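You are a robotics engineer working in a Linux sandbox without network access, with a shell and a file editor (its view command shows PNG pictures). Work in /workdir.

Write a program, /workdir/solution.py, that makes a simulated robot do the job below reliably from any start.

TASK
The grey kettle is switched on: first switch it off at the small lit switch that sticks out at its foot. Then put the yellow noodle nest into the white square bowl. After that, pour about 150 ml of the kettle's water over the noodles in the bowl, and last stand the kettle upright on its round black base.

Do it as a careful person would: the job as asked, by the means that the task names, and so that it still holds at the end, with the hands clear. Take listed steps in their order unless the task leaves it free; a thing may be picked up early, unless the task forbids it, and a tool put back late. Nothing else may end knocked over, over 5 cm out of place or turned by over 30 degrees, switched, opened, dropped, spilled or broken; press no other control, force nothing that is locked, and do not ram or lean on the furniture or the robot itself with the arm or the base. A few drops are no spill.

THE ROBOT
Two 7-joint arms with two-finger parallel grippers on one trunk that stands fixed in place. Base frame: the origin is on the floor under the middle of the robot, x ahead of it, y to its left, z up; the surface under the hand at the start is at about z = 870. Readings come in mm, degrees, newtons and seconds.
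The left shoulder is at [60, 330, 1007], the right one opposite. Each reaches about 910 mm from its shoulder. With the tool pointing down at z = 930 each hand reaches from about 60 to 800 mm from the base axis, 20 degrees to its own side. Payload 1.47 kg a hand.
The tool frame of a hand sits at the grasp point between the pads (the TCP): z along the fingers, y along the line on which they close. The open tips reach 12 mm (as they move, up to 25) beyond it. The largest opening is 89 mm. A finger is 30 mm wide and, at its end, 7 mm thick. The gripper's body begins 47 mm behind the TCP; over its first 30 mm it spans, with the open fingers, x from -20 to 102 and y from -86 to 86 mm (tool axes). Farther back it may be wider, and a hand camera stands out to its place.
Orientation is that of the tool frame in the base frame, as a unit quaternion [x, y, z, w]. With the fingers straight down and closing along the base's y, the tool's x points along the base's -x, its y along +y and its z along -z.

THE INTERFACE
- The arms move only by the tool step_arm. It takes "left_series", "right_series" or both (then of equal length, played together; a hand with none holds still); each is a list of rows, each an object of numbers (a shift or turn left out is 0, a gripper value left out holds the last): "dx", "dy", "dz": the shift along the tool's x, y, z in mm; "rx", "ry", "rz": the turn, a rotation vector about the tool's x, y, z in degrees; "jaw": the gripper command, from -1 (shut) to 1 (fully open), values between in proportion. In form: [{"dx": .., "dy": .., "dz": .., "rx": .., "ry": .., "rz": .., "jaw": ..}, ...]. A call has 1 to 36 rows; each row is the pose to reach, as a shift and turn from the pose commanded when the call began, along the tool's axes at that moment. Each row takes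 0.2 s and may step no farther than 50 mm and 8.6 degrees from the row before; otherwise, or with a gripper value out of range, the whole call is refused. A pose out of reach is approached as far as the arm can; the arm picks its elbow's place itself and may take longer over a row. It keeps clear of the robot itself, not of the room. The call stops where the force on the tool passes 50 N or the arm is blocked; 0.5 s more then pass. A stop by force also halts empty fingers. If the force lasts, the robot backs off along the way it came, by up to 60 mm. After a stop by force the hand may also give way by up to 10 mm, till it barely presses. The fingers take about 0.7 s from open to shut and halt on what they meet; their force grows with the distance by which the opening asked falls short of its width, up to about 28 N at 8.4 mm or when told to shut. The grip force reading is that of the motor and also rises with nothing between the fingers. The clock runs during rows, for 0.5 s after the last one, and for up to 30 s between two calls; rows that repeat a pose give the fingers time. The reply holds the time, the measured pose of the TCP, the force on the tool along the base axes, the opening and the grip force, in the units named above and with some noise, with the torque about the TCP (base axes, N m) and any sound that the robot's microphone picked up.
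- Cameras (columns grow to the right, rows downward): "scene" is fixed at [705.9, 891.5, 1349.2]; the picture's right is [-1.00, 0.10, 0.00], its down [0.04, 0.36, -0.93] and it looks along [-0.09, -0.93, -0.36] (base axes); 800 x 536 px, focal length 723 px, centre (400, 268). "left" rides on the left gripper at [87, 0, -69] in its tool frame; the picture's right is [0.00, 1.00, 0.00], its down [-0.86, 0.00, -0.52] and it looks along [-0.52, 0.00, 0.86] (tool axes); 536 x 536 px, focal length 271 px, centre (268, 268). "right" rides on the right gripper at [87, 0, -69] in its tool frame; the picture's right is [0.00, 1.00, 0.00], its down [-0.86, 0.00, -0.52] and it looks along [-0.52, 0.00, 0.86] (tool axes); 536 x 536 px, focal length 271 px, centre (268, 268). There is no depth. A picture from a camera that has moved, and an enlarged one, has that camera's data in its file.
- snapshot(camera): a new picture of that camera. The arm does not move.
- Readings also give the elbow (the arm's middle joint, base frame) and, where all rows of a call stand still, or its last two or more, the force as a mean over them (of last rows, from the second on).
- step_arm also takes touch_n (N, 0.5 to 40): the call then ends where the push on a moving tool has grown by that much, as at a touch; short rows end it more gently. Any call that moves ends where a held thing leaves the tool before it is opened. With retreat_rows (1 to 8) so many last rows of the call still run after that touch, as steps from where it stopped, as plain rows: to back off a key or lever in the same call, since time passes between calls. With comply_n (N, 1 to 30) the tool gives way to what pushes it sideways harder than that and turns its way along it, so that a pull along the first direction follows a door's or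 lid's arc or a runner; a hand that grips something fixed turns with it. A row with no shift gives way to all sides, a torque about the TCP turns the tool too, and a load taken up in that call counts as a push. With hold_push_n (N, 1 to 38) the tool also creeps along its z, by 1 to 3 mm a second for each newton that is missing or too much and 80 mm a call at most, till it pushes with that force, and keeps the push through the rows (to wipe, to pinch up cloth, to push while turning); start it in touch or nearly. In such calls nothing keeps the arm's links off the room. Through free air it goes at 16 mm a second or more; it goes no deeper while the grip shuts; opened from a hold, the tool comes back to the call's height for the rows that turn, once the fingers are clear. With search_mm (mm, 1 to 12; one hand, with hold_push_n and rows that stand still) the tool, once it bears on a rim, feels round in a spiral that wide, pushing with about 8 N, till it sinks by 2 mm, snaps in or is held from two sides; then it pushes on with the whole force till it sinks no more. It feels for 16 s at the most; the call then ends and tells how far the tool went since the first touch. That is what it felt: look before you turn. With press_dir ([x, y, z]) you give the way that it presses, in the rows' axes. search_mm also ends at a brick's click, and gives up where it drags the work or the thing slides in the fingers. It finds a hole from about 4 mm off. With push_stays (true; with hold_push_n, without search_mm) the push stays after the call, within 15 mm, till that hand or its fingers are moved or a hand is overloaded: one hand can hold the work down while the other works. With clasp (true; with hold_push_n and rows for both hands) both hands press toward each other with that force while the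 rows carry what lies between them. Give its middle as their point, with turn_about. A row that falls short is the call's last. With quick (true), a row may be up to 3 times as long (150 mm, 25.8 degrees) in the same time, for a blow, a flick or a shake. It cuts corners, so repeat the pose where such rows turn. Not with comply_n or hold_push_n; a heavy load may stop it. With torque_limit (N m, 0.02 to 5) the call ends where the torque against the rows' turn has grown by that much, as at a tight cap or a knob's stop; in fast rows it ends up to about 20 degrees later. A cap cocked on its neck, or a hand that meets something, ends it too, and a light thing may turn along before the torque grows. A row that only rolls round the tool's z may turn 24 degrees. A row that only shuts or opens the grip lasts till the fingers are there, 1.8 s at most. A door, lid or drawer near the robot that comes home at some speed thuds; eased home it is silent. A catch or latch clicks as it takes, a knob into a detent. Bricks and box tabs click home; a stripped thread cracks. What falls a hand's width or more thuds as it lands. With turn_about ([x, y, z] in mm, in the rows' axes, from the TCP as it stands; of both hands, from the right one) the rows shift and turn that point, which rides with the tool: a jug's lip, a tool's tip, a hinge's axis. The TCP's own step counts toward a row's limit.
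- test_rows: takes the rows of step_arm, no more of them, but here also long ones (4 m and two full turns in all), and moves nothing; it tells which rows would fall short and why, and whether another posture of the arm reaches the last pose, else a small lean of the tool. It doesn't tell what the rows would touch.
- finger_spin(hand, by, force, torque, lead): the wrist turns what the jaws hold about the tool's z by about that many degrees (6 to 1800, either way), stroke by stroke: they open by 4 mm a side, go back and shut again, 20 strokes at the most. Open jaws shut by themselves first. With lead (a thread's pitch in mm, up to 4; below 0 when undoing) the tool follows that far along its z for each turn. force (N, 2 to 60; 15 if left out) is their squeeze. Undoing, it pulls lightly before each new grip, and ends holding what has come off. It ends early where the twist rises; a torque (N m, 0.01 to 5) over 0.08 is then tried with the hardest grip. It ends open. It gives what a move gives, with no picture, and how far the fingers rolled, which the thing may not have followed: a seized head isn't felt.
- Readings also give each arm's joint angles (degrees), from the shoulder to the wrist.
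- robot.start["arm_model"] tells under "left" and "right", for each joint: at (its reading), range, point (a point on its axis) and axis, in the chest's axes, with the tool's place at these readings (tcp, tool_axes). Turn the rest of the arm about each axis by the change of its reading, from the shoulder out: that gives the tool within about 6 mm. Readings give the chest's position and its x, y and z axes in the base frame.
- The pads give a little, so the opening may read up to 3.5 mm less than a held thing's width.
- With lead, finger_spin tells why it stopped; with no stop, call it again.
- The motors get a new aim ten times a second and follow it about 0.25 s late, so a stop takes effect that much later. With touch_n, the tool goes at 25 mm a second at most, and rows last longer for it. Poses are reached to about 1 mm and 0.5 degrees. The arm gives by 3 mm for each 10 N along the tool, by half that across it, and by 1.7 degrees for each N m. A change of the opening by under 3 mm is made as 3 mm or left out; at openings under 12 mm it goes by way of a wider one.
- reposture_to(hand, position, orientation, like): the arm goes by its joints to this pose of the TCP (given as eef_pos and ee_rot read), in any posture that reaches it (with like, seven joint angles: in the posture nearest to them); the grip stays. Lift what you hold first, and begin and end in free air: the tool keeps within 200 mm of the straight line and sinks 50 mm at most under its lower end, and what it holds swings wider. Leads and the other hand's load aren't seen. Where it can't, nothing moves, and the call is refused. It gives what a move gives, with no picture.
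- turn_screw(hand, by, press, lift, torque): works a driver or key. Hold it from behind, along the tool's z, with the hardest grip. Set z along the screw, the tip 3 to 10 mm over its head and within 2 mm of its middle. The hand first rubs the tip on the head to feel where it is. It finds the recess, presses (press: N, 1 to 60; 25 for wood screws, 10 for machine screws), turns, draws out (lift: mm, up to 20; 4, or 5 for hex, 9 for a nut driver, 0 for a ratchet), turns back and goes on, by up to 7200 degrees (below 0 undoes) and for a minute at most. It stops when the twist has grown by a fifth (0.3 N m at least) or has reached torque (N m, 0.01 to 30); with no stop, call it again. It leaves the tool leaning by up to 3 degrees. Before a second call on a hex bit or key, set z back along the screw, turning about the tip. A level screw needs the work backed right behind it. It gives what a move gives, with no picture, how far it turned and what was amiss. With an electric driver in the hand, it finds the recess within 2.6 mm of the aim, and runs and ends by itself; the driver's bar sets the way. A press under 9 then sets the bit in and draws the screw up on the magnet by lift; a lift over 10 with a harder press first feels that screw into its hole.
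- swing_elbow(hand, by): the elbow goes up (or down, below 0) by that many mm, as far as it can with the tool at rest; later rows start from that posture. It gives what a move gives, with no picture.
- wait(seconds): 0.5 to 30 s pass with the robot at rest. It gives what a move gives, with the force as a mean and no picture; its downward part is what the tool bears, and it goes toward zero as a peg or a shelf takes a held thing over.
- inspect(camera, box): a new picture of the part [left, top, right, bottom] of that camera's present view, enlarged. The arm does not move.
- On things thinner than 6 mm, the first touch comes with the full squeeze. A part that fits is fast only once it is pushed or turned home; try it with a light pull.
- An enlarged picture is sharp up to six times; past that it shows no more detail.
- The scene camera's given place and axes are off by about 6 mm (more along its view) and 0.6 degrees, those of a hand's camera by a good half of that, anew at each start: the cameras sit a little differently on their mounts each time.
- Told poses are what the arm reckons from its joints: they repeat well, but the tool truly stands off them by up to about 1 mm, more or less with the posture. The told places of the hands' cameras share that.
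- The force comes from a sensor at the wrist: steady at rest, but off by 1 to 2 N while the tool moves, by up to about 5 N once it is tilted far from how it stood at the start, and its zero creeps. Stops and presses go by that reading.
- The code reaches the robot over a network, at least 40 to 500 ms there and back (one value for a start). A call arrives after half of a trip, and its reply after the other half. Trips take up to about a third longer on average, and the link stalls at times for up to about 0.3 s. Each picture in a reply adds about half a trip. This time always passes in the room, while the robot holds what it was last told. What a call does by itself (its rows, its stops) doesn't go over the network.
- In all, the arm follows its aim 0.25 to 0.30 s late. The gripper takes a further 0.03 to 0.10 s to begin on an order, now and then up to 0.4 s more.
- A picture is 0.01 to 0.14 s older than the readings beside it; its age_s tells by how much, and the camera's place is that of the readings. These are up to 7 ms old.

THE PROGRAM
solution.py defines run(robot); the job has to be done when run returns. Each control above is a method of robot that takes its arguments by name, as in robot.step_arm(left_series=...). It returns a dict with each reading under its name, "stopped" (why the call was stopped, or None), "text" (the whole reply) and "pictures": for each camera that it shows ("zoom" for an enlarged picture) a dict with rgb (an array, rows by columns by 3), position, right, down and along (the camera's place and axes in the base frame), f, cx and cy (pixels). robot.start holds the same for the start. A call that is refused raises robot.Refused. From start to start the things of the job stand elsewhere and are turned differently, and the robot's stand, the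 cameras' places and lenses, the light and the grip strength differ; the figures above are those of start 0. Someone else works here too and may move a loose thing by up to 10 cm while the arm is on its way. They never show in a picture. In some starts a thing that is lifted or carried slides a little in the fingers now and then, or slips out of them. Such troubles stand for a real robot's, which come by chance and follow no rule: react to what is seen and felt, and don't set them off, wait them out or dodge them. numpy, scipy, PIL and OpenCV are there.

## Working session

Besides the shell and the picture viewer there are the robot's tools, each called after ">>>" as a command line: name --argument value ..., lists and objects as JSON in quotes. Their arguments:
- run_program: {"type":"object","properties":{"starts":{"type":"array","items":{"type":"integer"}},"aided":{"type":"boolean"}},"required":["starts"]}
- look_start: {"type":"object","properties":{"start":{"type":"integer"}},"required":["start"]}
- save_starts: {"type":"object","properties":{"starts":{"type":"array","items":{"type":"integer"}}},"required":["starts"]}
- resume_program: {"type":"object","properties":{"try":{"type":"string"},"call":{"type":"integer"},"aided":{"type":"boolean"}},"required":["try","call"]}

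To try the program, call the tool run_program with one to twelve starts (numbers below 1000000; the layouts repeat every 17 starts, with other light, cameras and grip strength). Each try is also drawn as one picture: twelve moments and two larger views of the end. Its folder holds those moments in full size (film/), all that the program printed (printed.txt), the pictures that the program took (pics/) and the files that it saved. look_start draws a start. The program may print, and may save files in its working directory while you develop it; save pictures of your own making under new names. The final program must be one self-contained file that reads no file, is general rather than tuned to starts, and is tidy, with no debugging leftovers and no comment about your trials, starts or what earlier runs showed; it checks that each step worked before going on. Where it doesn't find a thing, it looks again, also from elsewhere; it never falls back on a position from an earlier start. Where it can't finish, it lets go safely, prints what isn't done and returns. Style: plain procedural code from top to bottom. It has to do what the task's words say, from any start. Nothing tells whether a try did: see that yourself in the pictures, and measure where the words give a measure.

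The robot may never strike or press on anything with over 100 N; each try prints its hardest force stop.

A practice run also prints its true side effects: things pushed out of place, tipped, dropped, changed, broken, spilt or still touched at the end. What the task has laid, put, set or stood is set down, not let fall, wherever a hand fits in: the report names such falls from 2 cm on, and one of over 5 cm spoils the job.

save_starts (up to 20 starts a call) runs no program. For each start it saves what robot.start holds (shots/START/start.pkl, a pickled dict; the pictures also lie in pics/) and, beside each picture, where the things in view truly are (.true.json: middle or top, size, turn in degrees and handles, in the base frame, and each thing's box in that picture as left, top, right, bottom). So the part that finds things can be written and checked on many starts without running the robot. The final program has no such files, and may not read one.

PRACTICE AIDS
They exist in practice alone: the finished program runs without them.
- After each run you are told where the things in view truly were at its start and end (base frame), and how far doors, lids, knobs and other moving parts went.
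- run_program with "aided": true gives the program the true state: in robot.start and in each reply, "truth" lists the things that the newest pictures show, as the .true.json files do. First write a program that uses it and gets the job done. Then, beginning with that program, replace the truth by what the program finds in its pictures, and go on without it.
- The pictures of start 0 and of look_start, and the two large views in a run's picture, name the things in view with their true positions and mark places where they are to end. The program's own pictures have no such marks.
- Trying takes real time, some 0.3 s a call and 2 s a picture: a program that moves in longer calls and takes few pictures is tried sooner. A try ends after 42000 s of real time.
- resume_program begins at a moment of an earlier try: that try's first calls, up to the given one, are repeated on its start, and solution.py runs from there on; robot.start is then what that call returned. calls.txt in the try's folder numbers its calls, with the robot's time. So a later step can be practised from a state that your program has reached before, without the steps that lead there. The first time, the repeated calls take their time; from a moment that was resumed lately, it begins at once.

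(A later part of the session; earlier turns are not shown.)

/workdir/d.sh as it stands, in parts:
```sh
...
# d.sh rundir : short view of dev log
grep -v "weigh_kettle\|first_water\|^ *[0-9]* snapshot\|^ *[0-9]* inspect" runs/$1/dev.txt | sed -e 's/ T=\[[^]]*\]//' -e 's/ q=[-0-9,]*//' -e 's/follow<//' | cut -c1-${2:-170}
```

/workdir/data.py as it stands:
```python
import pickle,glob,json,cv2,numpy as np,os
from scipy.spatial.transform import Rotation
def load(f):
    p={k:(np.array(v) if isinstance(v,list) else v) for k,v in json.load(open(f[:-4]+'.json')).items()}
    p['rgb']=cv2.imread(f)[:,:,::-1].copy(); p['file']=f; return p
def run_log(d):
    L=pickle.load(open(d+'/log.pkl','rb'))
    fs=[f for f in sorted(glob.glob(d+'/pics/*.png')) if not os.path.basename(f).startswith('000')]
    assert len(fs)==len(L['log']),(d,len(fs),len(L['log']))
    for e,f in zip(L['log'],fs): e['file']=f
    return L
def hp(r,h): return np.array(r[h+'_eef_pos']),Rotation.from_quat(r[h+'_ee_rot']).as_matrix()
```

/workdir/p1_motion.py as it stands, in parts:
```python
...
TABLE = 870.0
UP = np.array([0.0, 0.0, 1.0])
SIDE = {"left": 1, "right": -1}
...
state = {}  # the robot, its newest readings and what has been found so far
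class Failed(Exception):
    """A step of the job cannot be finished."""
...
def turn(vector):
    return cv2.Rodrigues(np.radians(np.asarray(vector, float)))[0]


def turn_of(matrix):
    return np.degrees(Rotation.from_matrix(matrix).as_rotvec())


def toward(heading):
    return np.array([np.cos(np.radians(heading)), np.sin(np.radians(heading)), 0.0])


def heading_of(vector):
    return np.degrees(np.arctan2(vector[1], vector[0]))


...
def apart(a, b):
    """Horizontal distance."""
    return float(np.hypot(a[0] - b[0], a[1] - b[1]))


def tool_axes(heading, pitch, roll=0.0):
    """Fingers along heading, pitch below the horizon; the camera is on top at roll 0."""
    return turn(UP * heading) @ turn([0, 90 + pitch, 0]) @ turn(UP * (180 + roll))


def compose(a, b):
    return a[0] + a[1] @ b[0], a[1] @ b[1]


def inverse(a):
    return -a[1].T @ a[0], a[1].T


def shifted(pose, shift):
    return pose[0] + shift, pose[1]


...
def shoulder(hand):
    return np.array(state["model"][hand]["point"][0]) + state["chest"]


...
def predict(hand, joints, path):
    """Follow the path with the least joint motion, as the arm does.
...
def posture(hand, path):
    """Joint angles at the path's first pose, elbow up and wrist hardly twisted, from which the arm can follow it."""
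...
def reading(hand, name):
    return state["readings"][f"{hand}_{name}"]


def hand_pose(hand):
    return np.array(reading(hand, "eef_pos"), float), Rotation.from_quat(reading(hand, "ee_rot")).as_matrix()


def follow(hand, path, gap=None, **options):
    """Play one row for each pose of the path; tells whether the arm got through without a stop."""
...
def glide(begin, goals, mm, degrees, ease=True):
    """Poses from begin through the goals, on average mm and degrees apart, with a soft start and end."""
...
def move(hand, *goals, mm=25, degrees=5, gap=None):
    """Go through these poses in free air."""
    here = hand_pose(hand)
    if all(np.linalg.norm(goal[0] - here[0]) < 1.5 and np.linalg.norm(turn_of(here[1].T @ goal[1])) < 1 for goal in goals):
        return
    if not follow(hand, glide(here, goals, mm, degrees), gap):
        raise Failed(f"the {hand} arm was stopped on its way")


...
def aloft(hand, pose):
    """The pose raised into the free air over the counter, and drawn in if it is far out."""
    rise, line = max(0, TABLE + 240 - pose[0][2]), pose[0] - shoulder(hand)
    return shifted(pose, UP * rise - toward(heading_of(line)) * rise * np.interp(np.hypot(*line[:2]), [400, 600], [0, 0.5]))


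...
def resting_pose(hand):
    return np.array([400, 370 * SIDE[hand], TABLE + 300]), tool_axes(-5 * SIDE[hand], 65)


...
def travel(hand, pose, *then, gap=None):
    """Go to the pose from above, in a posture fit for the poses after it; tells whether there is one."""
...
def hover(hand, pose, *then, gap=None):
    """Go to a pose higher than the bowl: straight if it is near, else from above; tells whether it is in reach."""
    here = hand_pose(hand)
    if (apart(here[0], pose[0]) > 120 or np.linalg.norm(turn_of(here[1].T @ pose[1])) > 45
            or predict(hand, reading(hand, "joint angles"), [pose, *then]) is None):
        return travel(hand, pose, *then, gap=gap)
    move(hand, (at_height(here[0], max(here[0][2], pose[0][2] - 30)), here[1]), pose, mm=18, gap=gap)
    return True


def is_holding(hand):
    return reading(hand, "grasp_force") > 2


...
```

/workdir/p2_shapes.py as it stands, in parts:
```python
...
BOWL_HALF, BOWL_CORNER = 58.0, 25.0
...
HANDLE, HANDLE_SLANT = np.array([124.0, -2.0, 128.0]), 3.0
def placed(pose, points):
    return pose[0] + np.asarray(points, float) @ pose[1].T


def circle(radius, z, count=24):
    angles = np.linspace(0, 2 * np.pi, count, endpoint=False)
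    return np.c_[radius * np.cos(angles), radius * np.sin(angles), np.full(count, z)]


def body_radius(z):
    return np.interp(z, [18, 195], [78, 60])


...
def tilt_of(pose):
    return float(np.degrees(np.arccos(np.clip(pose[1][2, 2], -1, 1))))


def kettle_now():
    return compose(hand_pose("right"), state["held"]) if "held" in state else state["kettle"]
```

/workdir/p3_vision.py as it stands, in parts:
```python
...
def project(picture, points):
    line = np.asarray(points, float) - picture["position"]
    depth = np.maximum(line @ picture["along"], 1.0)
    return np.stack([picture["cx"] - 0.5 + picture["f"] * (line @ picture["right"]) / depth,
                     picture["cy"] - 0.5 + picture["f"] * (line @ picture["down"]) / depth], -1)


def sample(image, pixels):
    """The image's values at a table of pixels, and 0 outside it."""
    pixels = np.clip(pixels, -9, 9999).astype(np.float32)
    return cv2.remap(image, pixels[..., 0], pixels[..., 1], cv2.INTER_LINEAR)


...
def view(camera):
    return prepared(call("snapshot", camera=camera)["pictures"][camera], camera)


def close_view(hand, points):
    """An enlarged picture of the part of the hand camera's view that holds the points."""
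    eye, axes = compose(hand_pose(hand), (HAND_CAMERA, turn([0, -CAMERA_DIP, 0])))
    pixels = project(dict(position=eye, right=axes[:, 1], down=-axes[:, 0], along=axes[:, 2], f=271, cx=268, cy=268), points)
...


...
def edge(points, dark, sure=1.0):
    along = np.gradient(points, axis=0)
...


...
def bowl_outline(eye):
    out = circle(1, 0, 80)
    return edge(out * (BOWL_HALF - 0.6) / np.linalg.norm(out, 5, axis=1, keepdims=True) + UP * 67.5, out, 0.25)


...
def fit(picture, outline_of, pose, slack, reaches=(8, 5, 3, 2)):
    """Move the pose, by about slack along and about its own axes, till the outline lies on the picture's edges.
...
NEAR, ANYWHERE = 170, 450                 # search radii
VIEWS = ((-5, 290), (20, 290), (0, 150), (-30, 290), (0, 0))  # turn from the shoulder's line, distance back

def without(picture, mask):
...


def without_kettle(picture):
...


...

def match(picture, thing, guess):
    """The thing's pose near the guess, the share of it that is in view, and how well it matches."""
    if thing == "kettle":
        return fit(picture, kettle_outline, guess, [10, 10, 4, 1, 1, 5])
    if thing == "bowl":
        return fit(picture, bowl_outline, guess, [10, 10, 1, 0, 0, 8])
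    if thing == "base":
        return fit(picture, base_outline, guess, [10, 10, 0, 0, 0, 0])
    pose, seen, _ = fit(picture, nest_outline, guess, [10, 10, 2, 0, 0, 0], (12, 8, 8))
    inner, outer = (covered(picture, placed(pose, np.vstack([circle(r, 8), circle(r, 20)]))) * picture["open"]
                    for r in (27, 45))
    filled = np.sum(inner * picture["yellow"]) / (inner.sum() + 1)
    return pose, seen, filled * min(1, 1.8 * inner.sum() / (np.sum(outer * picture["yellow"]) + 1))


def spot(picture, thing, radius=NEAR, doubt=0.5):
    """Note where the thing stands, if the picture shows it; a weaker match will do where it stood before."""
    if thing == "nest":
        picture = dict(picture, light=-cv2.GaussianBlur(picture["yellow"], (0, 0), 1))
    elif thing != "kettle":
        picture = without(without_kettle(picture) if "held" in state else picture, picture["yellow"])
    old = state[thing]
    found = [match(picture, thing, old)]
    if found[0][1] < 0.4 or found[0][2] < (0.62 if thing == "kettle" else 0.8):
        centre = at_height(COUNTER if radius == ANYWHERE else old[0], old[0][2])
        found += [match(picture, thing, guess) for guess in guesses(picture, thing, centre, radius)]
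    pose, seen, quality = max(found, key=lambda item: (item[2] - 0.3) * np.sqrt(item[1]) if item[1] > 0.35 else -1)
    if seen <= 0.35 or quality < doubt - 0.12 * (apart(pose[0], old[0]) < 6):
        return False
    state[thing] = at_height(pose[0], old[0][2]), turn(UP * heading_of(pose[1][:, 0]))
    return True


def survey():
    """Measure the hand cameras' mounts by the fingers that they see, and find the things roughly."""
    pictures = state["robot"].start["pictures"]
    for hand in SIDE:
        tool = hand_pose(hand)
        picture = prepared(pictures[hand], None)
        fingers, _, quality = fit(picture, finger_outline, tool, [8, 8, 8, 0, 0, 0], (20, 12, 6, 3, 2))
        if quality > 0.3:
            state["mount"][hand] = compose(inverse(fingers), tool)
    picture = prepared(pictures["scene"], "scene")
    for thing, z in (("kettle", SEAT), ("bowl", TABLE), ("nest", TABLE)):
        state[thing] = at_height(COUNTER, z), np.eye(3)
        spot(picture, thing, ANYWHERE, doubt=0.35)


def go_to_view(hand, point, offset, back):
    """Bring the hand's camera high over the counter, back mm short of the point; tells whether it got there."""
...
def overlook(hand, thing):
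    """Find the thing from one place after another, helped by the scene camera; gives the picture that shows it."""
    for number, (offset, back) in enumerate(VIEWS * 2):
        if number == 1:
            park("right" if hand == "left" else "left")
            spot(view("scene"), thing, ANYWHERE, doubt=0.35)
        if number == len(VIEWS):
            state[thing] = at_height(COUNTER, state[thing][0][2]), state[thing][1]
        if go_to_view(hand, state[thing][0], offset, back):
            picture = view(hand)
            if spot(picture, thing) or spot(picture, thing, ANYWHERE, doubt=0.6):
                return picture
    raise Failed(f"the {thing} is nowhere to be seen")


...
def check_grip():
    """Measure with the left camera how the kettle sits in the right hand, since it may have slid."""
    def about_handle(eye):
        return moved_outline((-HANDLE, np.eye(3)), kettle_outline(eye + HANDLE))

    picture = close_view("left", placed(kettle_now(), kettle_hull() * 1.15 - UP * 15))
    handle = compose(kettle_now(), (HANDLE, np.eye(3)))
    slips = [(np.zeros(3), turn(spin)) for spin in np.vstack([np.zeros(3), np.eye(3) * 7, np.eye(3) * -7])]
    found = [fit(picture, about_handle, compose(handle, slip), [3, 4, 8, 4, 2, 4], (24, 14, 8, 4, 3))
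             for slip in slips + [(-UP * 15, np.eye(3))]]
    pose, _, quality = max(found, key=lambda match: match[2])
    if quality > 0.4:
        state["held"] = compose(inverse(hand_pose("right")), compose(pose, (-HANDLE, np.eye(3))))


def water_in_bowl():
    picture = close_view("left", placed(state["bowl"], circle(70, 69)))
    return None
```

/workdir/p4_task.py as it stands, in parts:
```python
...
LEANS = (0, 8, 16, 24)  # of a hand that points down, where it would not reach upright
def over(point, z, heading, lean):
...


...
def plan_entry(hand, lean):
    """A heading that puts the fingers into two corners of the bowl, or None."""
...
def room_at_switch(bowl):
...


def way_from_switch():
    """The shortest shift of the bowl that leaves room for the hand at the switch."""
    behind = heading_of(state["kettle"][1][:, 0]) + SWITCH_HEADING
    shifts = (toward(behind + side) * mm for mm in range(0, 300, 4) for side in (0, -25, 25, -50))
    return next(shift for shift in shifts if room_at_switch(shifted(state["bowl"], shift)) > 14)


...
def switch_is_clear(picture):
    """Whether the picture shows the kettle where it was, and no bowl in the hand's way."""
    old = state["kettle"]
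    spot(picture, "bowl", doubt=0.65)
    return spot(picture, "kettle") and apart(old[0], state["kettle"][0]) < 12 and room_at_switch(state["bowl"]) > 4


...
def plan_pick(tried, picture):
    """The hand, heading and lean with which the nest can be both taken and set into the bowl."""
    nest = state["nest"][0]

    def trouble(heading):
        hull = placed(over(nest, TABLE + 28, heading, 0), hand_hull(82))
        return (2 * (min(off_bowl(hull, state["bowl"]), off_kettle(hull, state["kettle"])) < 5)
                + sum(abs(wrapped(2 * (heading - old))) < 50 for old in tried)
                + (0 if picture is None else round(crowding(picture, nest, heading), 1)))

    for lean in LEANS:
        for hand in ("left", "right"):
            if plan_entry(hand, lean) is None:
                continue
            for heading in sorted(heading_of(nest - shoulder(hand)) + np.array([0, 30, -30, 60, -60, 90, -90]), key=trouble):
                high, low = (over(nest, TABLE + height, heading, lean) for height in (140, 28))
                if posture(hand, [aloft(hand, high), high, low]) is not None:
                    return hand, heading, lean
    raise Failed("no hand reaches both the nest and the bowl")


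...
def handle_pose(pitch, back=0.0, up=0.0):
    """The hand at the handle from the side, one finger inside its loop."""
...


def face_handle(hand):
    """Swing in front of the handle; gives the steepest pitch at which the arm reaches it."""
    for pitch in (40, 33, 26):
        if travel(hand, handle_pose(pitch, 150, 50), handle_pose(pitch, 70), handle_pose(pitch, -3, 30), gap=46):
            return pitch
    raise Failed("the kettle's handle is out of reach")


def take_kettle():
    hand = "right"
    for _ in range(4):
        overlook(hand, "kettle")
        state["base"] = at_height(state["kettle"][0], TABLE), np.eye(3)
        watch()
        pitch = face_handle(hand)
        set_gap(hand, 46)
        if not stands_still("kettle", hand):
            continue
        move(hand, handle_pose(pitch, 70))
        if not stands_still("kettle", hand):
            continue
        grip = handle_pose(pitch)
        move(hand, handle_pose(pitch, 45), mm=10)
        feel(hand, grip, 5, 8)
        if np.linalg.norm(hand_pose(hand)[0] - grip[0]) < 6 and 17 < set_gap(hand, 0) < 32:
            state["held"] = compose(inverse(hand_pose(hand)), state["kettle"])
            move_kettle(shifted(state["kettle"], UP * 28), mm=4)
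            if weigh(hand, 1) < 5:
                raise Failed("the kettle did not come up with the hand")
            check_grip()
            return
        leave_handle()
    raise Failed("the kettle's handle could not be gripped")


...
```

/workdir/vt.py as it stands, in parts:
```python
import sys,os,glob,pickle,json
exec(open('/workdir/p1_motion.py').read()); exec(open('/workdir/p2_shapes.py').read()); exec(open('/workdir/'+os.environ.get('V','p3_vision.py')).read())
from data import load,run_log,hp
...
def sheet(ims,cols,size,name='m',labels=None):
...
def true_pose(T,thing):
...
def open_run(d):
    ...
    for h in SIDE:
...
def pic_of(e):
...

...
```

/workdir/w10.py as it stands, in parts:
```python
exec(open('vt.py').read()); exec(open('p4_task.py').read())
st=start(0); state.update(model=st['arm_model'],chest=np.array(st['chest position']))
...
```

```bash
cd /workdir && grep -n -B8 -A12 "^ 64 snapshot" runs/022_start33/dev.txt | sed -e 's/ T=\[[^]]*\]//' -e 's/ q=[-0-9,]*//' | cut -c1-200; cat runs/022_start33/printed.txt | tail
```

```text
96- 58 snapshot right ['view', 'overlook']
97-      SPOT kettle True [857. -48.] err [-2.9  3.9  0.4] 1.00/0.59* 1.00/0.62* 1.00/0.59* 1.00/0.57*
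98- 59  97.8 [135] swing<travel<watch l p=[ 611.1  182.8 1212.3] F=[ 0.   0.8 -0.9] gap=81.6/0
99- 60 100.1 [136] swing<travel<face_handle r p=[ 683.1 -178.2 1110.1] F=[ 0.5 -0.5  1.8] gap=42.4/0
100- 61 102.1 [138] follow<move<travel r p=[ 706.3 -172.9 1063.7] F=[ 0.4 -0.6  2. ] gap=46.3/0
101- 62 snapshot right ['view', 'stands_still']
102-      SPOT kettle True [858. -50.] err [-1.6  1.7  0.6] 0.90/0.58* 0.90/0.57* 1.00/0.37 0.92/0.29
103- 63 104.3 [141] follow<move<take_kettle r p=[ 787.1 -175.1 1013.8] F=[ 0.6 -0.4  1.6] gap=46.3/0
104: 64 snapshot right ['view', 'stands_still']
105-      SPOT kettle True [ 816. -128.] err [-43.7 -76.3  67.3] 0.66/0.57 0.88/0.29 0.00/0.00 0.90/0.74*
106- 65 106.8 [145] follow<move<travel r p=[ 739.4 -184.6 1109.8] F=[ 0.5 -0.2  2.2] gap=46.3/0
107- 66 109.2 [147] follow<move<park r p=[ 570.  -277.6 1199.2] F=[ 0.4 -0.4  1.1] gap=46.3/0
108- 67 110.8 [148] swing<park<travel r p=[ 399.9 -370.3 1170. ] F=[ 0.3 -0.1  0.7] gap=46.3/0
109- 68 112.9 [150] swing<travel<go_to_view r p=[ 546.5 -175.3 1130.8] F=[ 0.8 -0.9  2.8] gap=46.3/0
110- 69 snapshot right ['view', 'overlook']
111-      SPOT kettle True [855. -48.] err [-4.7  3.1  0.5] 0.00/0.00 1.00/0.60* 1.00/0.36 1.00/0.26
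112- 70 114.5 [152] swing<travel<watch l p=[ 609.7  181.8 1212.6] F=[ 0.3  0.9 -0.3] gap=81.9/0
113- 71 116.2 [154] swing<travel<face_handle r p=[ 682.3 -179.5 1109.9] F=[ 0.1 -0.4  1.8] gap=46.3/0
114- 72 117.4 [155] follow<move<travel r p=[ 703.7 -173.2 1064.8] F=[ 0.2 -0.7  2.4] gap=46.3/0
115- 73 snapshot right ['view', 'stands_still']
116-      SPOT kettle True [858. -50.] err [-1.7  1.7  0.4] 0.91/0.59* 0.93/0.37* 0.91/0.54* 0.74/0.24
cpu 28.9
```

```bash
cd /workdir && mkdir -p bak && cp p1_motion.py p2_shapes.py p3_vision.py p4_task.py bak/ && python3 - <<'EOF'
import re
def sub(path, pairs):
    s=open(path).read()
    for a,b in pairs:
        assert s.count(a)==1,(path,a,s.count(a))
        s=s.replace(a,b)
    open(path,'w').write(s)

sub('p1_motion.py',[
('''    if not follow(hand, glide(here, goals, mm, degrees), gap):
        raise Failed(f"the {hand} arm was stopped on its way")
''','''    if not follow(hand, glide(here, goals, mm, degrees), gap) or np.linalg.norm(hand_pose(hand)[0] - goals[-1][0]) > 25:
        raise Failed(f"the {hand} arm was stopped on its way")
'''),
('''    return np.array([400, 370 * SIDE[hand], TABLE + 300]), tool_axes(-5 * SIDE[hand], 65)
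''','''    return np.array([340, 520 * SIDE[hand], TABLE + 300]), tool_axes(25 * SIDE[hand], 65)
'''),
('''    """Go to a pose higher than the bowl: straight if it is near, else from above; tells whether it is in reach."""
    here = hand_pose(hand)
    if (apart(here[0], pose[0]) > 120 or np.linalg.norm(turn_of(here[1].T @ pose[1])) > 45
            or predict(hand, reading(hand, "joint angles"), [pose, *then]) is None):
''','''    """Go to a pose higher than the bowl; tells whether it is in reach.

    The hand keeps low if the way is short or it carries something, and else comes from above.
    """
    here = hand_pose(hand)
    short = apart(here[0], pose[0]) < 120 and np.linalg.norm(turn_of(here[1].T @ pose[1])) < 45
    if not (short or is_holding(hand)) or predict(hand, reading(hand, "joint angles"), [pose, *then]) is None:
'''),
])

sub('p2_shapes.py',[
('''def body_radius(z):''','''def rounded_square(half, z, count=80):
    out = circle(1, 0, count)
    return out * half / np.linalg.norm(out, 5, axis=1, keepdims=True) + UP * z


def body_radius(z):'''),
])

sub('p3_vision.py',[
('''    out = circle(1, 0, 80)
    return edge(out * (BOWL_HALF - 0.6) / np.linalg.norm(out, 5, axis=1, keepdims=True) + UP * 67.5, out, 0.25)
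''','''    return edge(rounded_square(BOWL_HALF - 0.6, 67.5), circle(1, 0, 80), 0.25)
'''),
('''VIEWS = ((-5''','''GOOD_MATCH = {"kettle": 0.52, "bowl": 0.68, "nest": 0.8, "base": 0.68}
VIEWS = ((-5'''),
('''def match(picture, thing, guess):''','''def looks_white(picture, bowl):
    """Whether what lies just inside the rim is neither dark nor blue."""
    rings = placed(bowl, [rounded_square(half, 67.5) for half in (46, 50.5, 54.5)])
    pixels = project(picture, rings)
    colours = sample(picture["rgb"], pixels)[sample(picture["open"], pixels) > 0.99] / np.median(picture["rgb"], axis=(0, 1))
    return (len(colours) > 10 and np.percentile(colours.mean(axis=1), 20) > 0.62
            and np.percentile(colours[:, 2] - 1.35 * colours[:, 0], 80) < 0)


def match(picture, thing, guess):'''),
('''        return fit(picture, bowl_outline, guess, [10, 10, 1, 0, 0, 8])
''','''        pose, seen, quality = fit(picture, bowl_outline, guess, [10, 10, 1, 0, 0, 8])
        return pose, seen, quality * looks_white(picture, pose)
'''),
('''def spot(picture, thing, radius=NEAR, doubt=0.5):
    """Note where the thing stands, if the picture shows it; a weaker match will do where it stood before."""
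''','''def spot(picture, thing, radius=NEAR, rough=False):
    """Note where the thing stands, if the picture shows it.

    A weak match will do where the thing stood before, or for a rough place that is checked from nearer by.
    """
    def convinces(pose, seen, quality):
        if rough or apart(pose[0], old[0]) < 12:
            return seen > 0.35 and quality > 0.4 - 0.05 * rough
        return seen > 0.5 and quality > GOOD_MATCH[thing]

'''),
('''    if found[0][1] < 0.4 or found[0][2] < (0.62 if thing == "kettle" else 0.8):
''','''    if not convinces(*found[0]) or found[0][2] < GOOD_MATCH[thing]:
'''),
('''    pose, seen, quality = max(found, key=lambda item: (item[2] - 0.3) * np.sqrt(item[1]) if item[1] > 0.35 else -1)
    if seen <= 0.35 or quality < doubt - 0.12 * (apart(pose[0], old[0]) < 6):
        return False
''','''    found = [item for item in found if convinces(*item)]
    if not found:
        return False
    pose = max(found, key=lambda item: (item[2] - 0.3) * np.sqrt(item[1]))[0]
'''),
('''        spot(picture, thing, ANYWHERE, doubt=0.35)


def go_to''','''        spot(picture, thing, ANYWHERE, rough=True)


def go_to'''),
('spot(view("scene"), thing, ANYWHERE, doubt=0.35)','spot(view("scene"), thing, ANYWHERE, rough=True)'),
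('spot(picture, thing, ANYWHERE, doubt=0.6)','spot(picture, thing, ANYWHERE)'),
('''    """Measure with the left camera how the kettle sits in the right hand, since it may have slid."""
''','''    """Measure with the left camera how the kettle sits in the right hand, since it may have slid.

    It can droop between the pads only by prying them apart, so their gap tells that part.
    """
'''),
('''    handle = compose(kettle_now(), (HANDLE, np.eye(3)))
    slips = [(np.zeros(3), turn(spin)) for spin in np.vstack([np.zeros(3), np.eye(3) * 7, np.eye(3) * -7])]
    found = [fit(picture, about_handle, compose(handle, slip), [3, 4, 8, 4, 2, 4], (24, 14, 8, 4, 3))
             for slip in slips + [(-UP * 15, np.eye(3))]]
    pose, _, quality = max(found, key=lambda match: match[2])
    if quality > 0.4:
        state["held"] = compose(inverse(hand_pose("right")), compose(pose, (-HANDLE, np.eye(3))))


def water_in_bowl():
    picture = close_view("left", placed(state["bowl"], circle(70, 69)))
    return None
''','''    gap = reading("right", "finger_gap")
    handle = compose(kettle_now(), (HANDLE, turn([0, 1.5 * (state["gap"] - gap), 0])))
    slips = [(np.zeros(3), turn(spin)) for spin in ([0, 0, 0], [-6, 0, 0], [0, 0, 6], [0, 0, -6])] + [(-UP * 12, np.eye(3))]
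    found = [fit(picture, about_handle, compose(handle, slip), [2, 3, 6, 4, 0, 3], (24, 14, 8, 4, 3)) for slip in slips]
    best, _, quality = max(found, key=lambda item: item[2] + 0.04 * (item is found[0]))
    kettle = compose(best if quality > 0.4 else handle, (-HANDLE, np.eye(3)))
    state.update(held=compose(inverse(hand_pose("right")), kettle), gap=gap)


def water_line(picture, bowl):
    """The height up to which water tints the bowl's far walls blue-green, or 0 if no such line shows."""
    heights = np.arange(8, 62, 0.5)
    wall = np.array([rounded_square(np.interp(z, [5, 69], [41, 55]), z, 180) for z in heights])
    sight = placed(inverse(bowl), picture["position"]) - wall
    at_rim = wall + sight * (69 - wall[..., 2:]) / sight[..., 2:]
    pixels = project(picture, placed(bowl, wall))
    seen = (np.linalg.norm(at_rim[..., :2], 5, axis=-1) < 53) & (sample(picture["open"], pixels) > 0.99)
    red, green, blue = cv2.split(np.log(cv2.GaussianBlur(picture["rgb"], (0, 0), 1.5) + 10))
    tint = sample((green + blue) / 2 - red, pixels)
    tint -= np.median(tint[-20:][seen[-20:]])
    wet = np.where(seen & (tint > -0.13), np.clip(tint / 0.05, 0, 1), np.nan)
    bands = np.lib.stride_tricks.sliding_window_view(wet, 6, axis=0).mean(axis=2)
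    step = np.nan_to_num(bands[:-6] - bands[6:])
    lines = heights[step.argmax(axis=0) + 6][step.max(axis=0) > 0.65] - 0.25
    return float(np.median(lines)) if len(lines) >= 6 else 0.0


def water_in_bowl():
    """The water in ml around the floating nest: 0 if it is too low to show, None if the bowl has left its place."""
    picture = close_view("left", placed(state["bowl"], circle(70, 69)))
    picture = without_kettle(without(picture, picture["yellow"]))
    bowl, _, quality = fit(picture, bowl_outline, state["bowl"], [10, 10, 1, 0, 0, 8], (16, 10, 6, 4, 3))
    if quality < 0.4 or apart(bowl[0], state["bowl"][0]) > 12:
        return None
    return float(np.interp(water_line(picture, bowl), [5, 19, 33, 60], [0, 50, 150, 385]))
'''),
])

sub('p4_task.py',[
('spot(picture, "bowl", doubt=0.65)','spot(picture, "bowl")'),
('''    shifts = (toward(behind + side) * mm for mm in range(0, 300, 4) for side in (0, -25, 25, -50))
    return next(shift for shift in shifts if room_at_switch(shifted(state["bowl"], shift)) > 14)
''','''    for shift in (toward(behind + side) * mm for mm in range(0, 300, 4) for side in (0, -25, 25, -50)):
        if room_at_switch(shifted(state["bowl"], shift)) > 14:
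            return shift
    raise Failed("there is no room for the hand at the switch")
'''),
('''    for lean in LEANS:
        for hand in ("left", "right"):
            if plan_entry(hand, lean) is None:
                continue
            for heading in sorted(heading_of(nest - shoulder(hand)) + np.array([0, 30, -30, 60, -60, 90, -90]), key=trouble):
                high, low = (over(nest, TABLE + height, heading, lean) for height in (140, 28))
                if posture(hand, [aloft(hand, high), high, low]) is not None:
                    return hand, heading, lean
''','''    def awkwardness(choice):
        return choice[1] + max(0, -SIDE[choice[0]] * nest[1] - 100) / 5

    for hand, lean in sorted([(hand, lean) for hand in SIDE for lean in LEANS], key=awkwardness):
        if plan_entry(hand, lean) is None:
            continue
        for heading in sorted(heading_of(nest - shoulder(hand)) + np.array([0, 30, -30, 60, -60, 90, -90]), key=trouble):
            high, low = (over(nest, TABLE + height, heading, lean) for height in (140, 28))
            if posture(hand, [aloft(hand, high), high, low]) is not None:
                return hand, heading, lean
'''),
('''    """Swing in front of the handle; gives the steepest pitch at which the arm reaches it."""
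    for pitch in (40, 33, 26):
        if travel(hand, handle_pose(pitch, 150, 50), handle_pose(pitch, 70), handle_pose(pitch, -3, 30), gap=46):
            return pitch
''','''    """Swing in front of the handle; gives the hand's pitch, flat enough for the arm to lift with a bent elbow."""
    def too_stretched(pitch):
        joints = posture(hand, [handle_pose(pitch)])
        return np.inf if joints is None else max(0, 60 - joints[3])

    for pitch in sorted((40, 35, 30, 26), key=too_stretched):
        if travel(hand, handle_pose(pitch, 150, 50), handle_pose(pitch, 70), handle_pose(pitch, -3, 30), gap=46):
            return pitch
'''),
('''            state["held"] = compose(inverse(hand_pose(hand)), state["kettle"])
''','''            state.update(held=compose(inverse(hand_pose(hand)), state["kettle"]), gap=reading(hand, "finger_gap"))
'''),
])
EOF
cat > w13.py <<'EOF'
exec(open('vt.py').read())
R=[]
for s in sys.argv[2:]:
    L=open_run(f'runs/{sys.argv[1]}_start{s}')
    W=[e for e in L if 'water_in_bowl' in e['who']]
    out=[];Q=[]
    for k,e in enumerate(W):
        pic=pic_of(e); state['held']=e['held']
        p2=without_kettle(without(pic,pic['yellow']))
        pose,seen,q=fit(p2,bowl_outline,e['belief']['bowl'],[10,10,1,0,0,8],(16,10,6,4,3)); Q.append((q,seen,apart(pose[0],e['belief']['bowl'][0])))
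        l=water_line(p2,pose); n=e['T']['noodle nest']; z=n['centre'][2]-870
        if l or k>len(W)-9: out.append(f"{z:.0f}:{l:.0f}")
    Q=np.array(Q); print(s,len(W),' '.join(out),'| q',Q[:,0].min().round(2),'seen',Q[:,1].min().round(2),'d',Q[:,2].max().round(1))
EOF
python3 w13.py 022 17 18 21 22 23 24 27 31 32 33 46
```

```text
17 21 37:0 37:0 37:0 37:28 37:29 37:35 37:35 38:37 | q 0.69 seen 0.86 d 1.6
18 17 19:0 19:17 26:19 28:23 31:28 34:28 36:27 36:37 | q 0.81 seen 0.86 d 2.2
21 18 19:20 25:22 28:22 31:27 35:31 36:34 38:35 39:39 | q 0.87 seen 0.88 d 1.5
22 19 19:0 24:20 26:0 29:0 32:0 36:0 36:36 37:37 | q 0.61 seen 0.85 d 1.4
23 14 28:0 28:13 24:20 28:26 31:27 33:33 35:33 35:38 | q 0.51 seen 0.89 d 3.5
24 19 19:0 19:0 24:0 26:0 29:0 32:30 34:0 35:35 | q 0.74 seen 0.75 d 0.8
27 12 19:0 19:0 23:23 27:25 30:28 34:31 35:0 36:36 | q 0.7 seen 0.89 d 1.8
31 18 19:13 19:19 25:24 29:26 32:28 35:30 35:35 37:37 | q 0.62 seen 0.86 d 2.5
32 17 19:0 25:0 28:24 31:27 34:33 36:35 37:35 38:38 | q 0.63 seen 0.74 d 2.6
33 19 19:19 23:20 27:25 31:25 33:0 37:36 38:35 39:40 | q 0.83 seen 0.86 d 1.1
46 19 19:12 19:19 26:19 29:24 32:29 34:31 36:35 37:38 | q 0.93 seen 0.89 d 4.1
```

```bash
cd /workdir && cat > w14.py <<'EOF'
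exec(open('vt.py').read())
ims=[];lab=[]
for s in sys.argv[2:]:
    L=open_run(f'runs/{sys.argv[1]}_start{s}')
    W=[e for e in L if 'water_in_bowl' in e['who']][-6:-1]
    T=[]
    for e in W:
        pic=pic_of(e); state['held']=e['held']
        p2=without_kettle(without(pic,pic['yellow']))
        im=pic['rgb'][::-1,::-1,::-1]; im=np.clip(im/np.percentile(im,97)*255,0,255).astype(np.uint8)
        ims.append(im); lab.append(f"{s} n{e['T']['noodle nest']['centre'][2]:.0f}")
        r,g,b=cv2.split(np.log(cv2.GaussianBlur(pic['rgb'],(0,0),1.5)+10)); t=(g+b)/2-r; t-=np.median(t)
        t=np.clip(128+t*1000,0,255).astype(np.uint8); t=np.dstack([t,t,t]); t[p2['open']<.5]=t[p2['open']<.5]*[.5,.5,1]
        T.append(t[::-1,::-1])
    ims+=T; lab+=['']*5
sheet(ims,5,340,'m',lab)
EOF
python3 w14.py 022 22 24
```

```text
(no output)
```

View /workdir/pics/m.png

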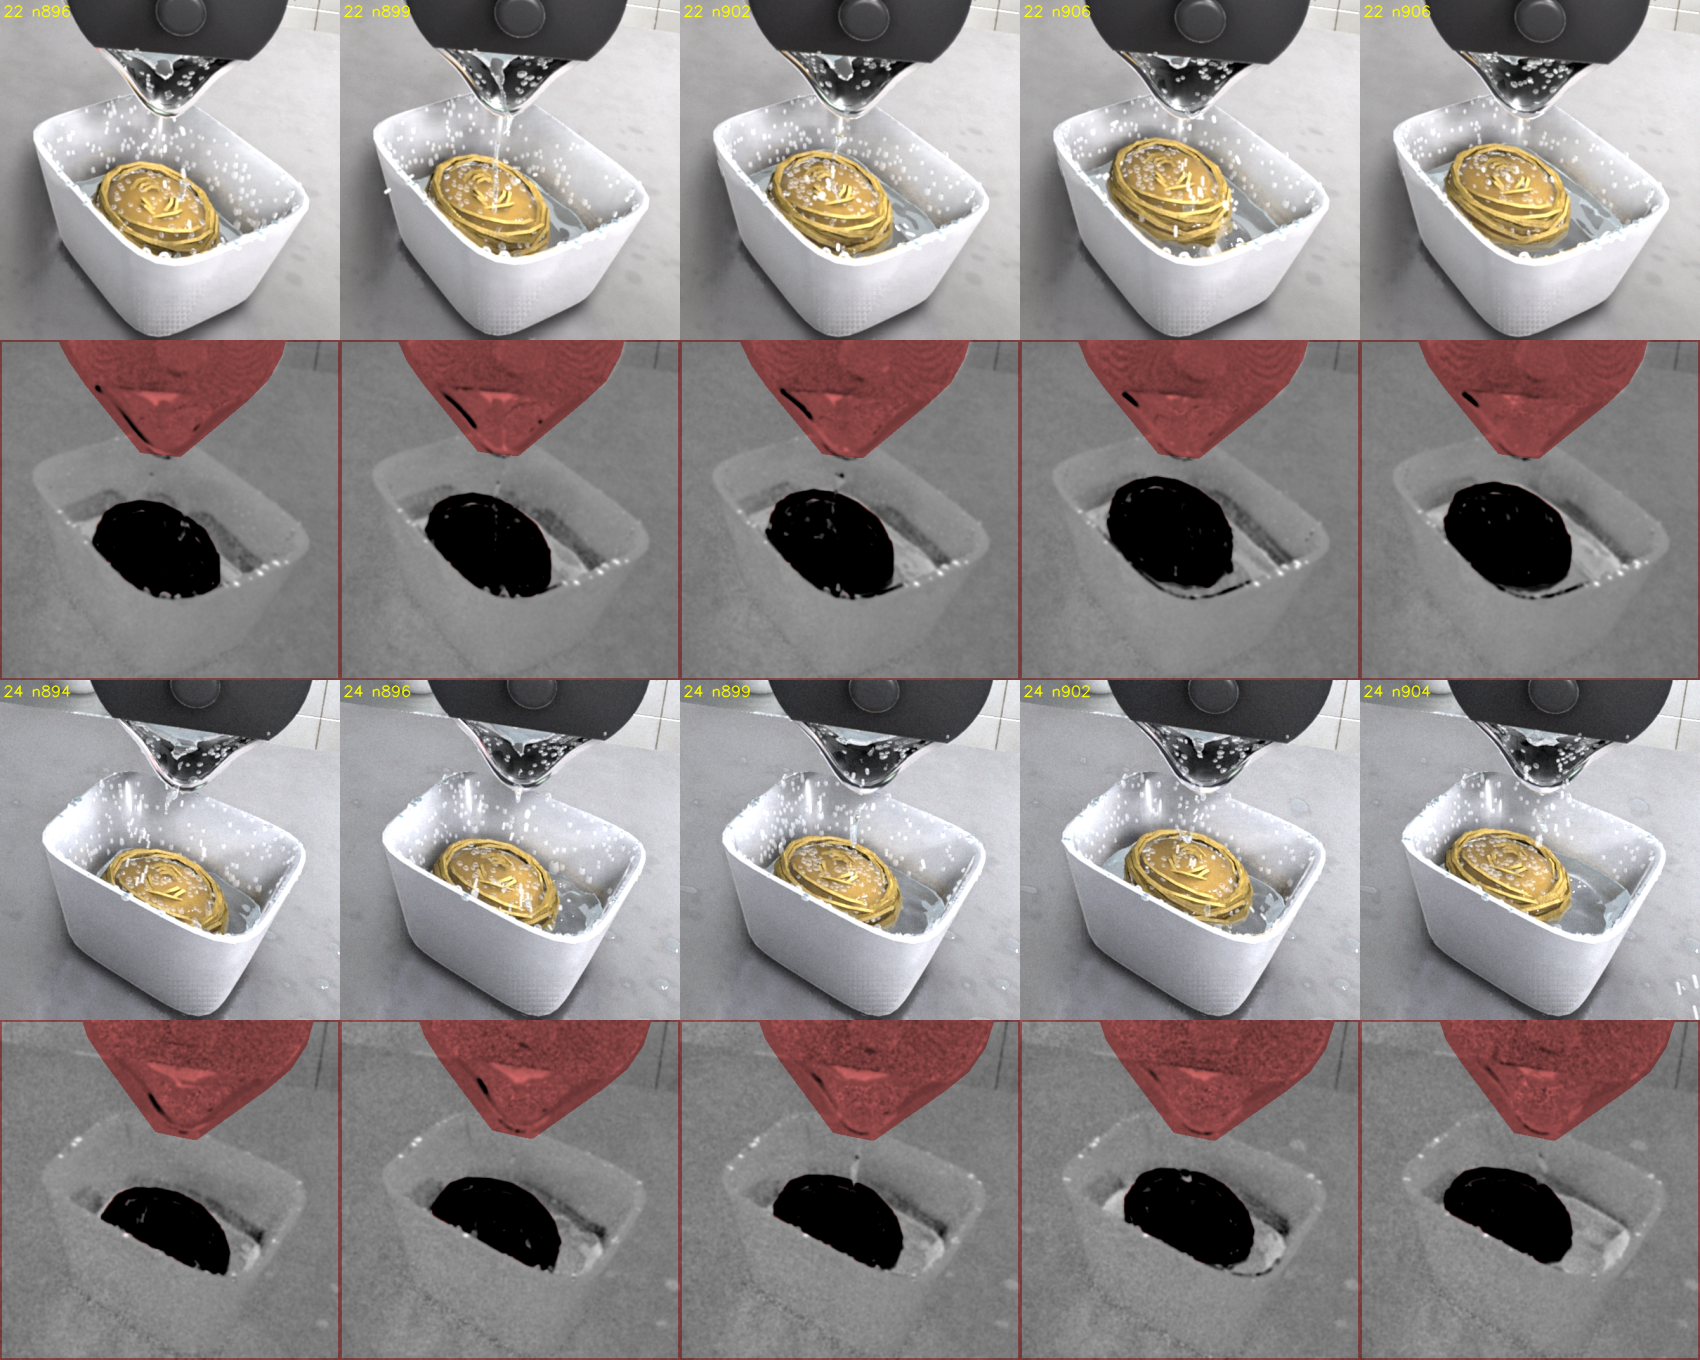

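```bash
cd /workdir && cat > w15.py <<'EOF'
exec(open('vt.py').read())
def unwrap(picture,bowl):
    heights = np.arange(8, 62, 0.5)
    wall = np.array([rounded_square(np.interp(z, [5, 69], [41, 55]), z, 180) for z in heights])
    sight = placed(inverse(bowl), picture["position"]) - wall
    at_rim = wall + sight * (69 - wall[..., 2:]) / sight[..., 2:]
    pixels = project(picture, placed(bowl, wall))
    seen = (np.linalg.norm(at_rim[..., :2], 5, axis=-1) < 53) & (sample(picture["open"], pixels) > 0.99)
    red, green, blue = cv2.split(np.log(cv2.GaussianBlur(picture["rgb"], (0, 0), 1.5) + 10))
    tint = sample((green + blue) / 2 - red, pixels)
    tint -= np.median(tint[-20:][seen[-20:]])
    return tint,seen
D=[]
for run,starts in [a.split(':') for a in sys.argv[1:]]:
  for s in starts.split(','):
    L=open_run(f'runs/{run}_start{s}')
    W=[e for e in L if 'water_in_bowl' in e['who']]
    for k,e in enumerate(W):
        pic=pic_of(e); state['held']=e['held']
        p2=without_kettle(without(pic,pic['yellow']))
        pose,seen,q=fit(p2,bowl_outline,e['belief']['bowl'],[10,10,1,0,0,8],(16,10,6,4,3))
        n=e['T']['noodle nest']
        D.append(dict(s=run+'_'+s,k=k,n=len(W),z=n['centre'][2]-870,nt=n['tilt'],tilt=tilt_of(true_pose(e['T'],'kettle')),u=unwrap(p2,pose)))
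pickle.dump(D,open('w15.pkl','wb'))
EOF
python3 w15.py 022:17,18,21,22,23,24,27,31,32,33,46
cat > w16.py <<'EOF'
import pickle,numpy as np,sys
D=pickle.load(open('w15.pkl','rb'))
heights=np.arange(8,62,.5)
def line(tint,seen,n=5,st=0.045,lo=0.025,cnt=5,pct=50,floor=-.15):
    wet=np.where(seen&(tint>floor),np.clip(tint,-0.04,0.08),np.nan)
    bands=np.lib.stride_tricks.sliding_window_view(wet,n,axis=0).mean(axis=2)
    step=np.nan_to_num((bands[:-n]-bands[n:])*(bands[:-n]>lo))
    lines=heights[step.argmax(axis=0)+n][step.max(axis=0)>st]-.25
    return (np.percentile(lines,pct) if len(lines)>=cnt else 0),len(lines)
def score(**k):
    E=[];C=[];miss=0;false=0;tot=0
    for d in D:
        l,c=line(*d['u'],**k)
        if d['tilt']<73 and d['k']<d['n']-2: false+=l>0
        elif d['z']>=26 and min(d['nt'],180-d['nt'])<8:
            tot+=1
            if l==0: miss+=1
            else: (C if d['k']>=d['n']-2 else E).append(l-d['z'])
    print(k,'miss',miss,'/',tot,'false',false,'flow %.1f+-%.1f (%.1f..%.1f)'%(np.mean(E),np.std(E),min(E),max(E)),'calm %.1f+-%.1f (%.1f..%.1f)'%(np.mean(C),np.std(C),min(C),max(C)))
if __name__=='__main__':
  for n in (3,4,5,6):
    for st in (.03,.04,.05):
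        for lo in (.015,.03):
            score(n=n,st=st,lo=lo)
EOF
python3 w16.py
```

```text
{'n': 3, 'st': 0.03, 'lo': 0.015} miss 2 / 57 false 0 flow -2.3+-1.5 (-6.5..0.8) calm -0.5+-1.4 (-3.5..2.2)
{'n': 3, 'st': 0.03, 'lo': 0.03} miss 6 / 57 false 0 flow -3.0+-1.4 (-6.8..-0.5) calm -0.6+-1.5 (-4.2..2.2)
{'n': 3, 'st': 0.04, 'lo': 0.015} miss 8 / 57 false 0 flow -2.1+-1.6 (-5.2..2.8) calm -0.5+-1.4 (-3.2..2.2)
{'n': 3, 'st': 0.04, 'lo': 0.03} miss 17 / 57 false 0 flow -2.3+-2.0 (-5.8..3.2) calm -0.3+-1.3 (-3.2..2.2)
{'n': 3, 'st': 0.05, 'lo': 0.015} miss 32 / 57 false 0 flow -2.8+-1.6 (-5.2..0.8) calm 0.1+-1.2 (-2.8..2.2)
{'n': 3, 'st': 0.05, 'lo': 0.03} miss 39 / 57 false 0 flow -3.4+-1.0 (-5.2..-2.2) calm 0.3+-1.1 (-2.2..2.2)
{'n': 4, 'st': 0.03, 'lo': 0.015} miss 1 / 57 false 0 flow -2.6+-1.5 (-6.5..0.2) calm -0.5+-1.5 (-4.2..2.2)
{'n': 4, 'st': 0.03, 'lo': 0.03} miss 7 / 57 false 0 flow -3.3+-1.6 (-7.2..-0.8) calm -0.6+-1.7 (-5.2..2.2)
{'n': 4, 'st': 0.04, 'lo': 0.015} miss 4 / 57 false 0 flow -2.1+-1.4 (-5.2..0.8) calm -0.5+-1.4 (-3.2..2.2)
{'n': 4, 'st': 0.04, 'lo': 0.03} miss 10 / 57 false 0 flow -2.7+-1.3 (-5.8..-0.2) calm -0.5+-1.5 (-4.2..2.2)
{'n': 4, 'st': 0.05, 'lo': 0.015} miss 15 / 57 false 0 flow -2.6+-1.7 (-5.8..1.8) calm -0.3+-1.5 (-3.5..2.2)
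{'n': 4, 'st': 0.05, 'lo': 0.03} miss 21 / 57 false 0 flow -2.8+-1.5 (-5.8..0.5) calm -0.3+-1.6 (-3.5..2.2)
{'n': 5, 'st': 0.03, 'lo': 0.015} miss 0 / 57 false 0 flow -2.9+-1.7 (-7.2..0.2) calm -0.4+-1.5 (-4.2..2.2)
{'n': 5, 'st': 0.03, 'lo': 0.03} miss 7 / 57 false 0 flow -3.3+-1.6 (-7.8..-0.8) calm -0.6+-1.7 (-5.2..2.2)
{'n': 5, 'st': 0.04, 'lo': 0.015} miss 1 / 57 false 0 flow -2.3+-1.5 (-6.8..0.8) calm -0.4+-1.5 (-3.8..2.2)
{'n': 5, 'st': 0.04, 'lo': 0.03} miss 8 / 57 false 0 flow -3.2+-1.6 (-7.2..-0.8) calm -0.5+-1.6 (-4.8..2.2)
{'n': 5, 'st': 0.05, 'lo': 0.015} miss 5 / 57 false 0 flow -2.1+-1.7 (-5.2..1.8) calm -0.4+-1.5 (-3.2..2.2)
{'n': 5, 'st': 0.05, 'lo': 0.03} miss 13 / 57 false 0 flow -2.7+-1.9 (-6.8..1.2) calm -0.5+-1.7 (-4.8..2.2)
{'n': 6, 'st': 0.03, 'lo': 0.015} miss 0 / 57 false 0 flow -2.9+-1.9 (-7.5..0.2) calm -0.4+-1.4 (-4.2..2.2)
{'n': 6, 'st': 0.03, 'lo': 0.03} miss 7 / 57 false 0 flow -3.4+-1.8 (-8.2..-0.8) calm -0.6+-1.7 (-5.8..2.2)
{'n': 6, 'st': 0.04, 'lo': 0.015} miss 1 / 57 false 0 flow -2.5+-1.6 (-6.8..0.8) calm -0.4+-1.4 (-4.2..2.2)
{'n': 6, 'st': 0.04, 'lo': 0.03} miss 8 / 57 false 0 flow -3.3+-1.6 (-7.2..-0.8) calm -0.5+-1.6 (-4.8..2.2)
{'n': 6, 'st': 0.05, 'lo': 0.015} miss 5 / 57 false 0 flow -2.3+-1.4 (-5.2..-0.2) calm -0.4+-1.5 (-4.2..2.2)
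{'n': 6, 'st': 0.05, 'lo': 0.03} miss 12 / 57 false 0 flow -2.9+-1.4 (-5.8..-0.5) calm -0.6+-1.6 (-4.8..2.2)
```

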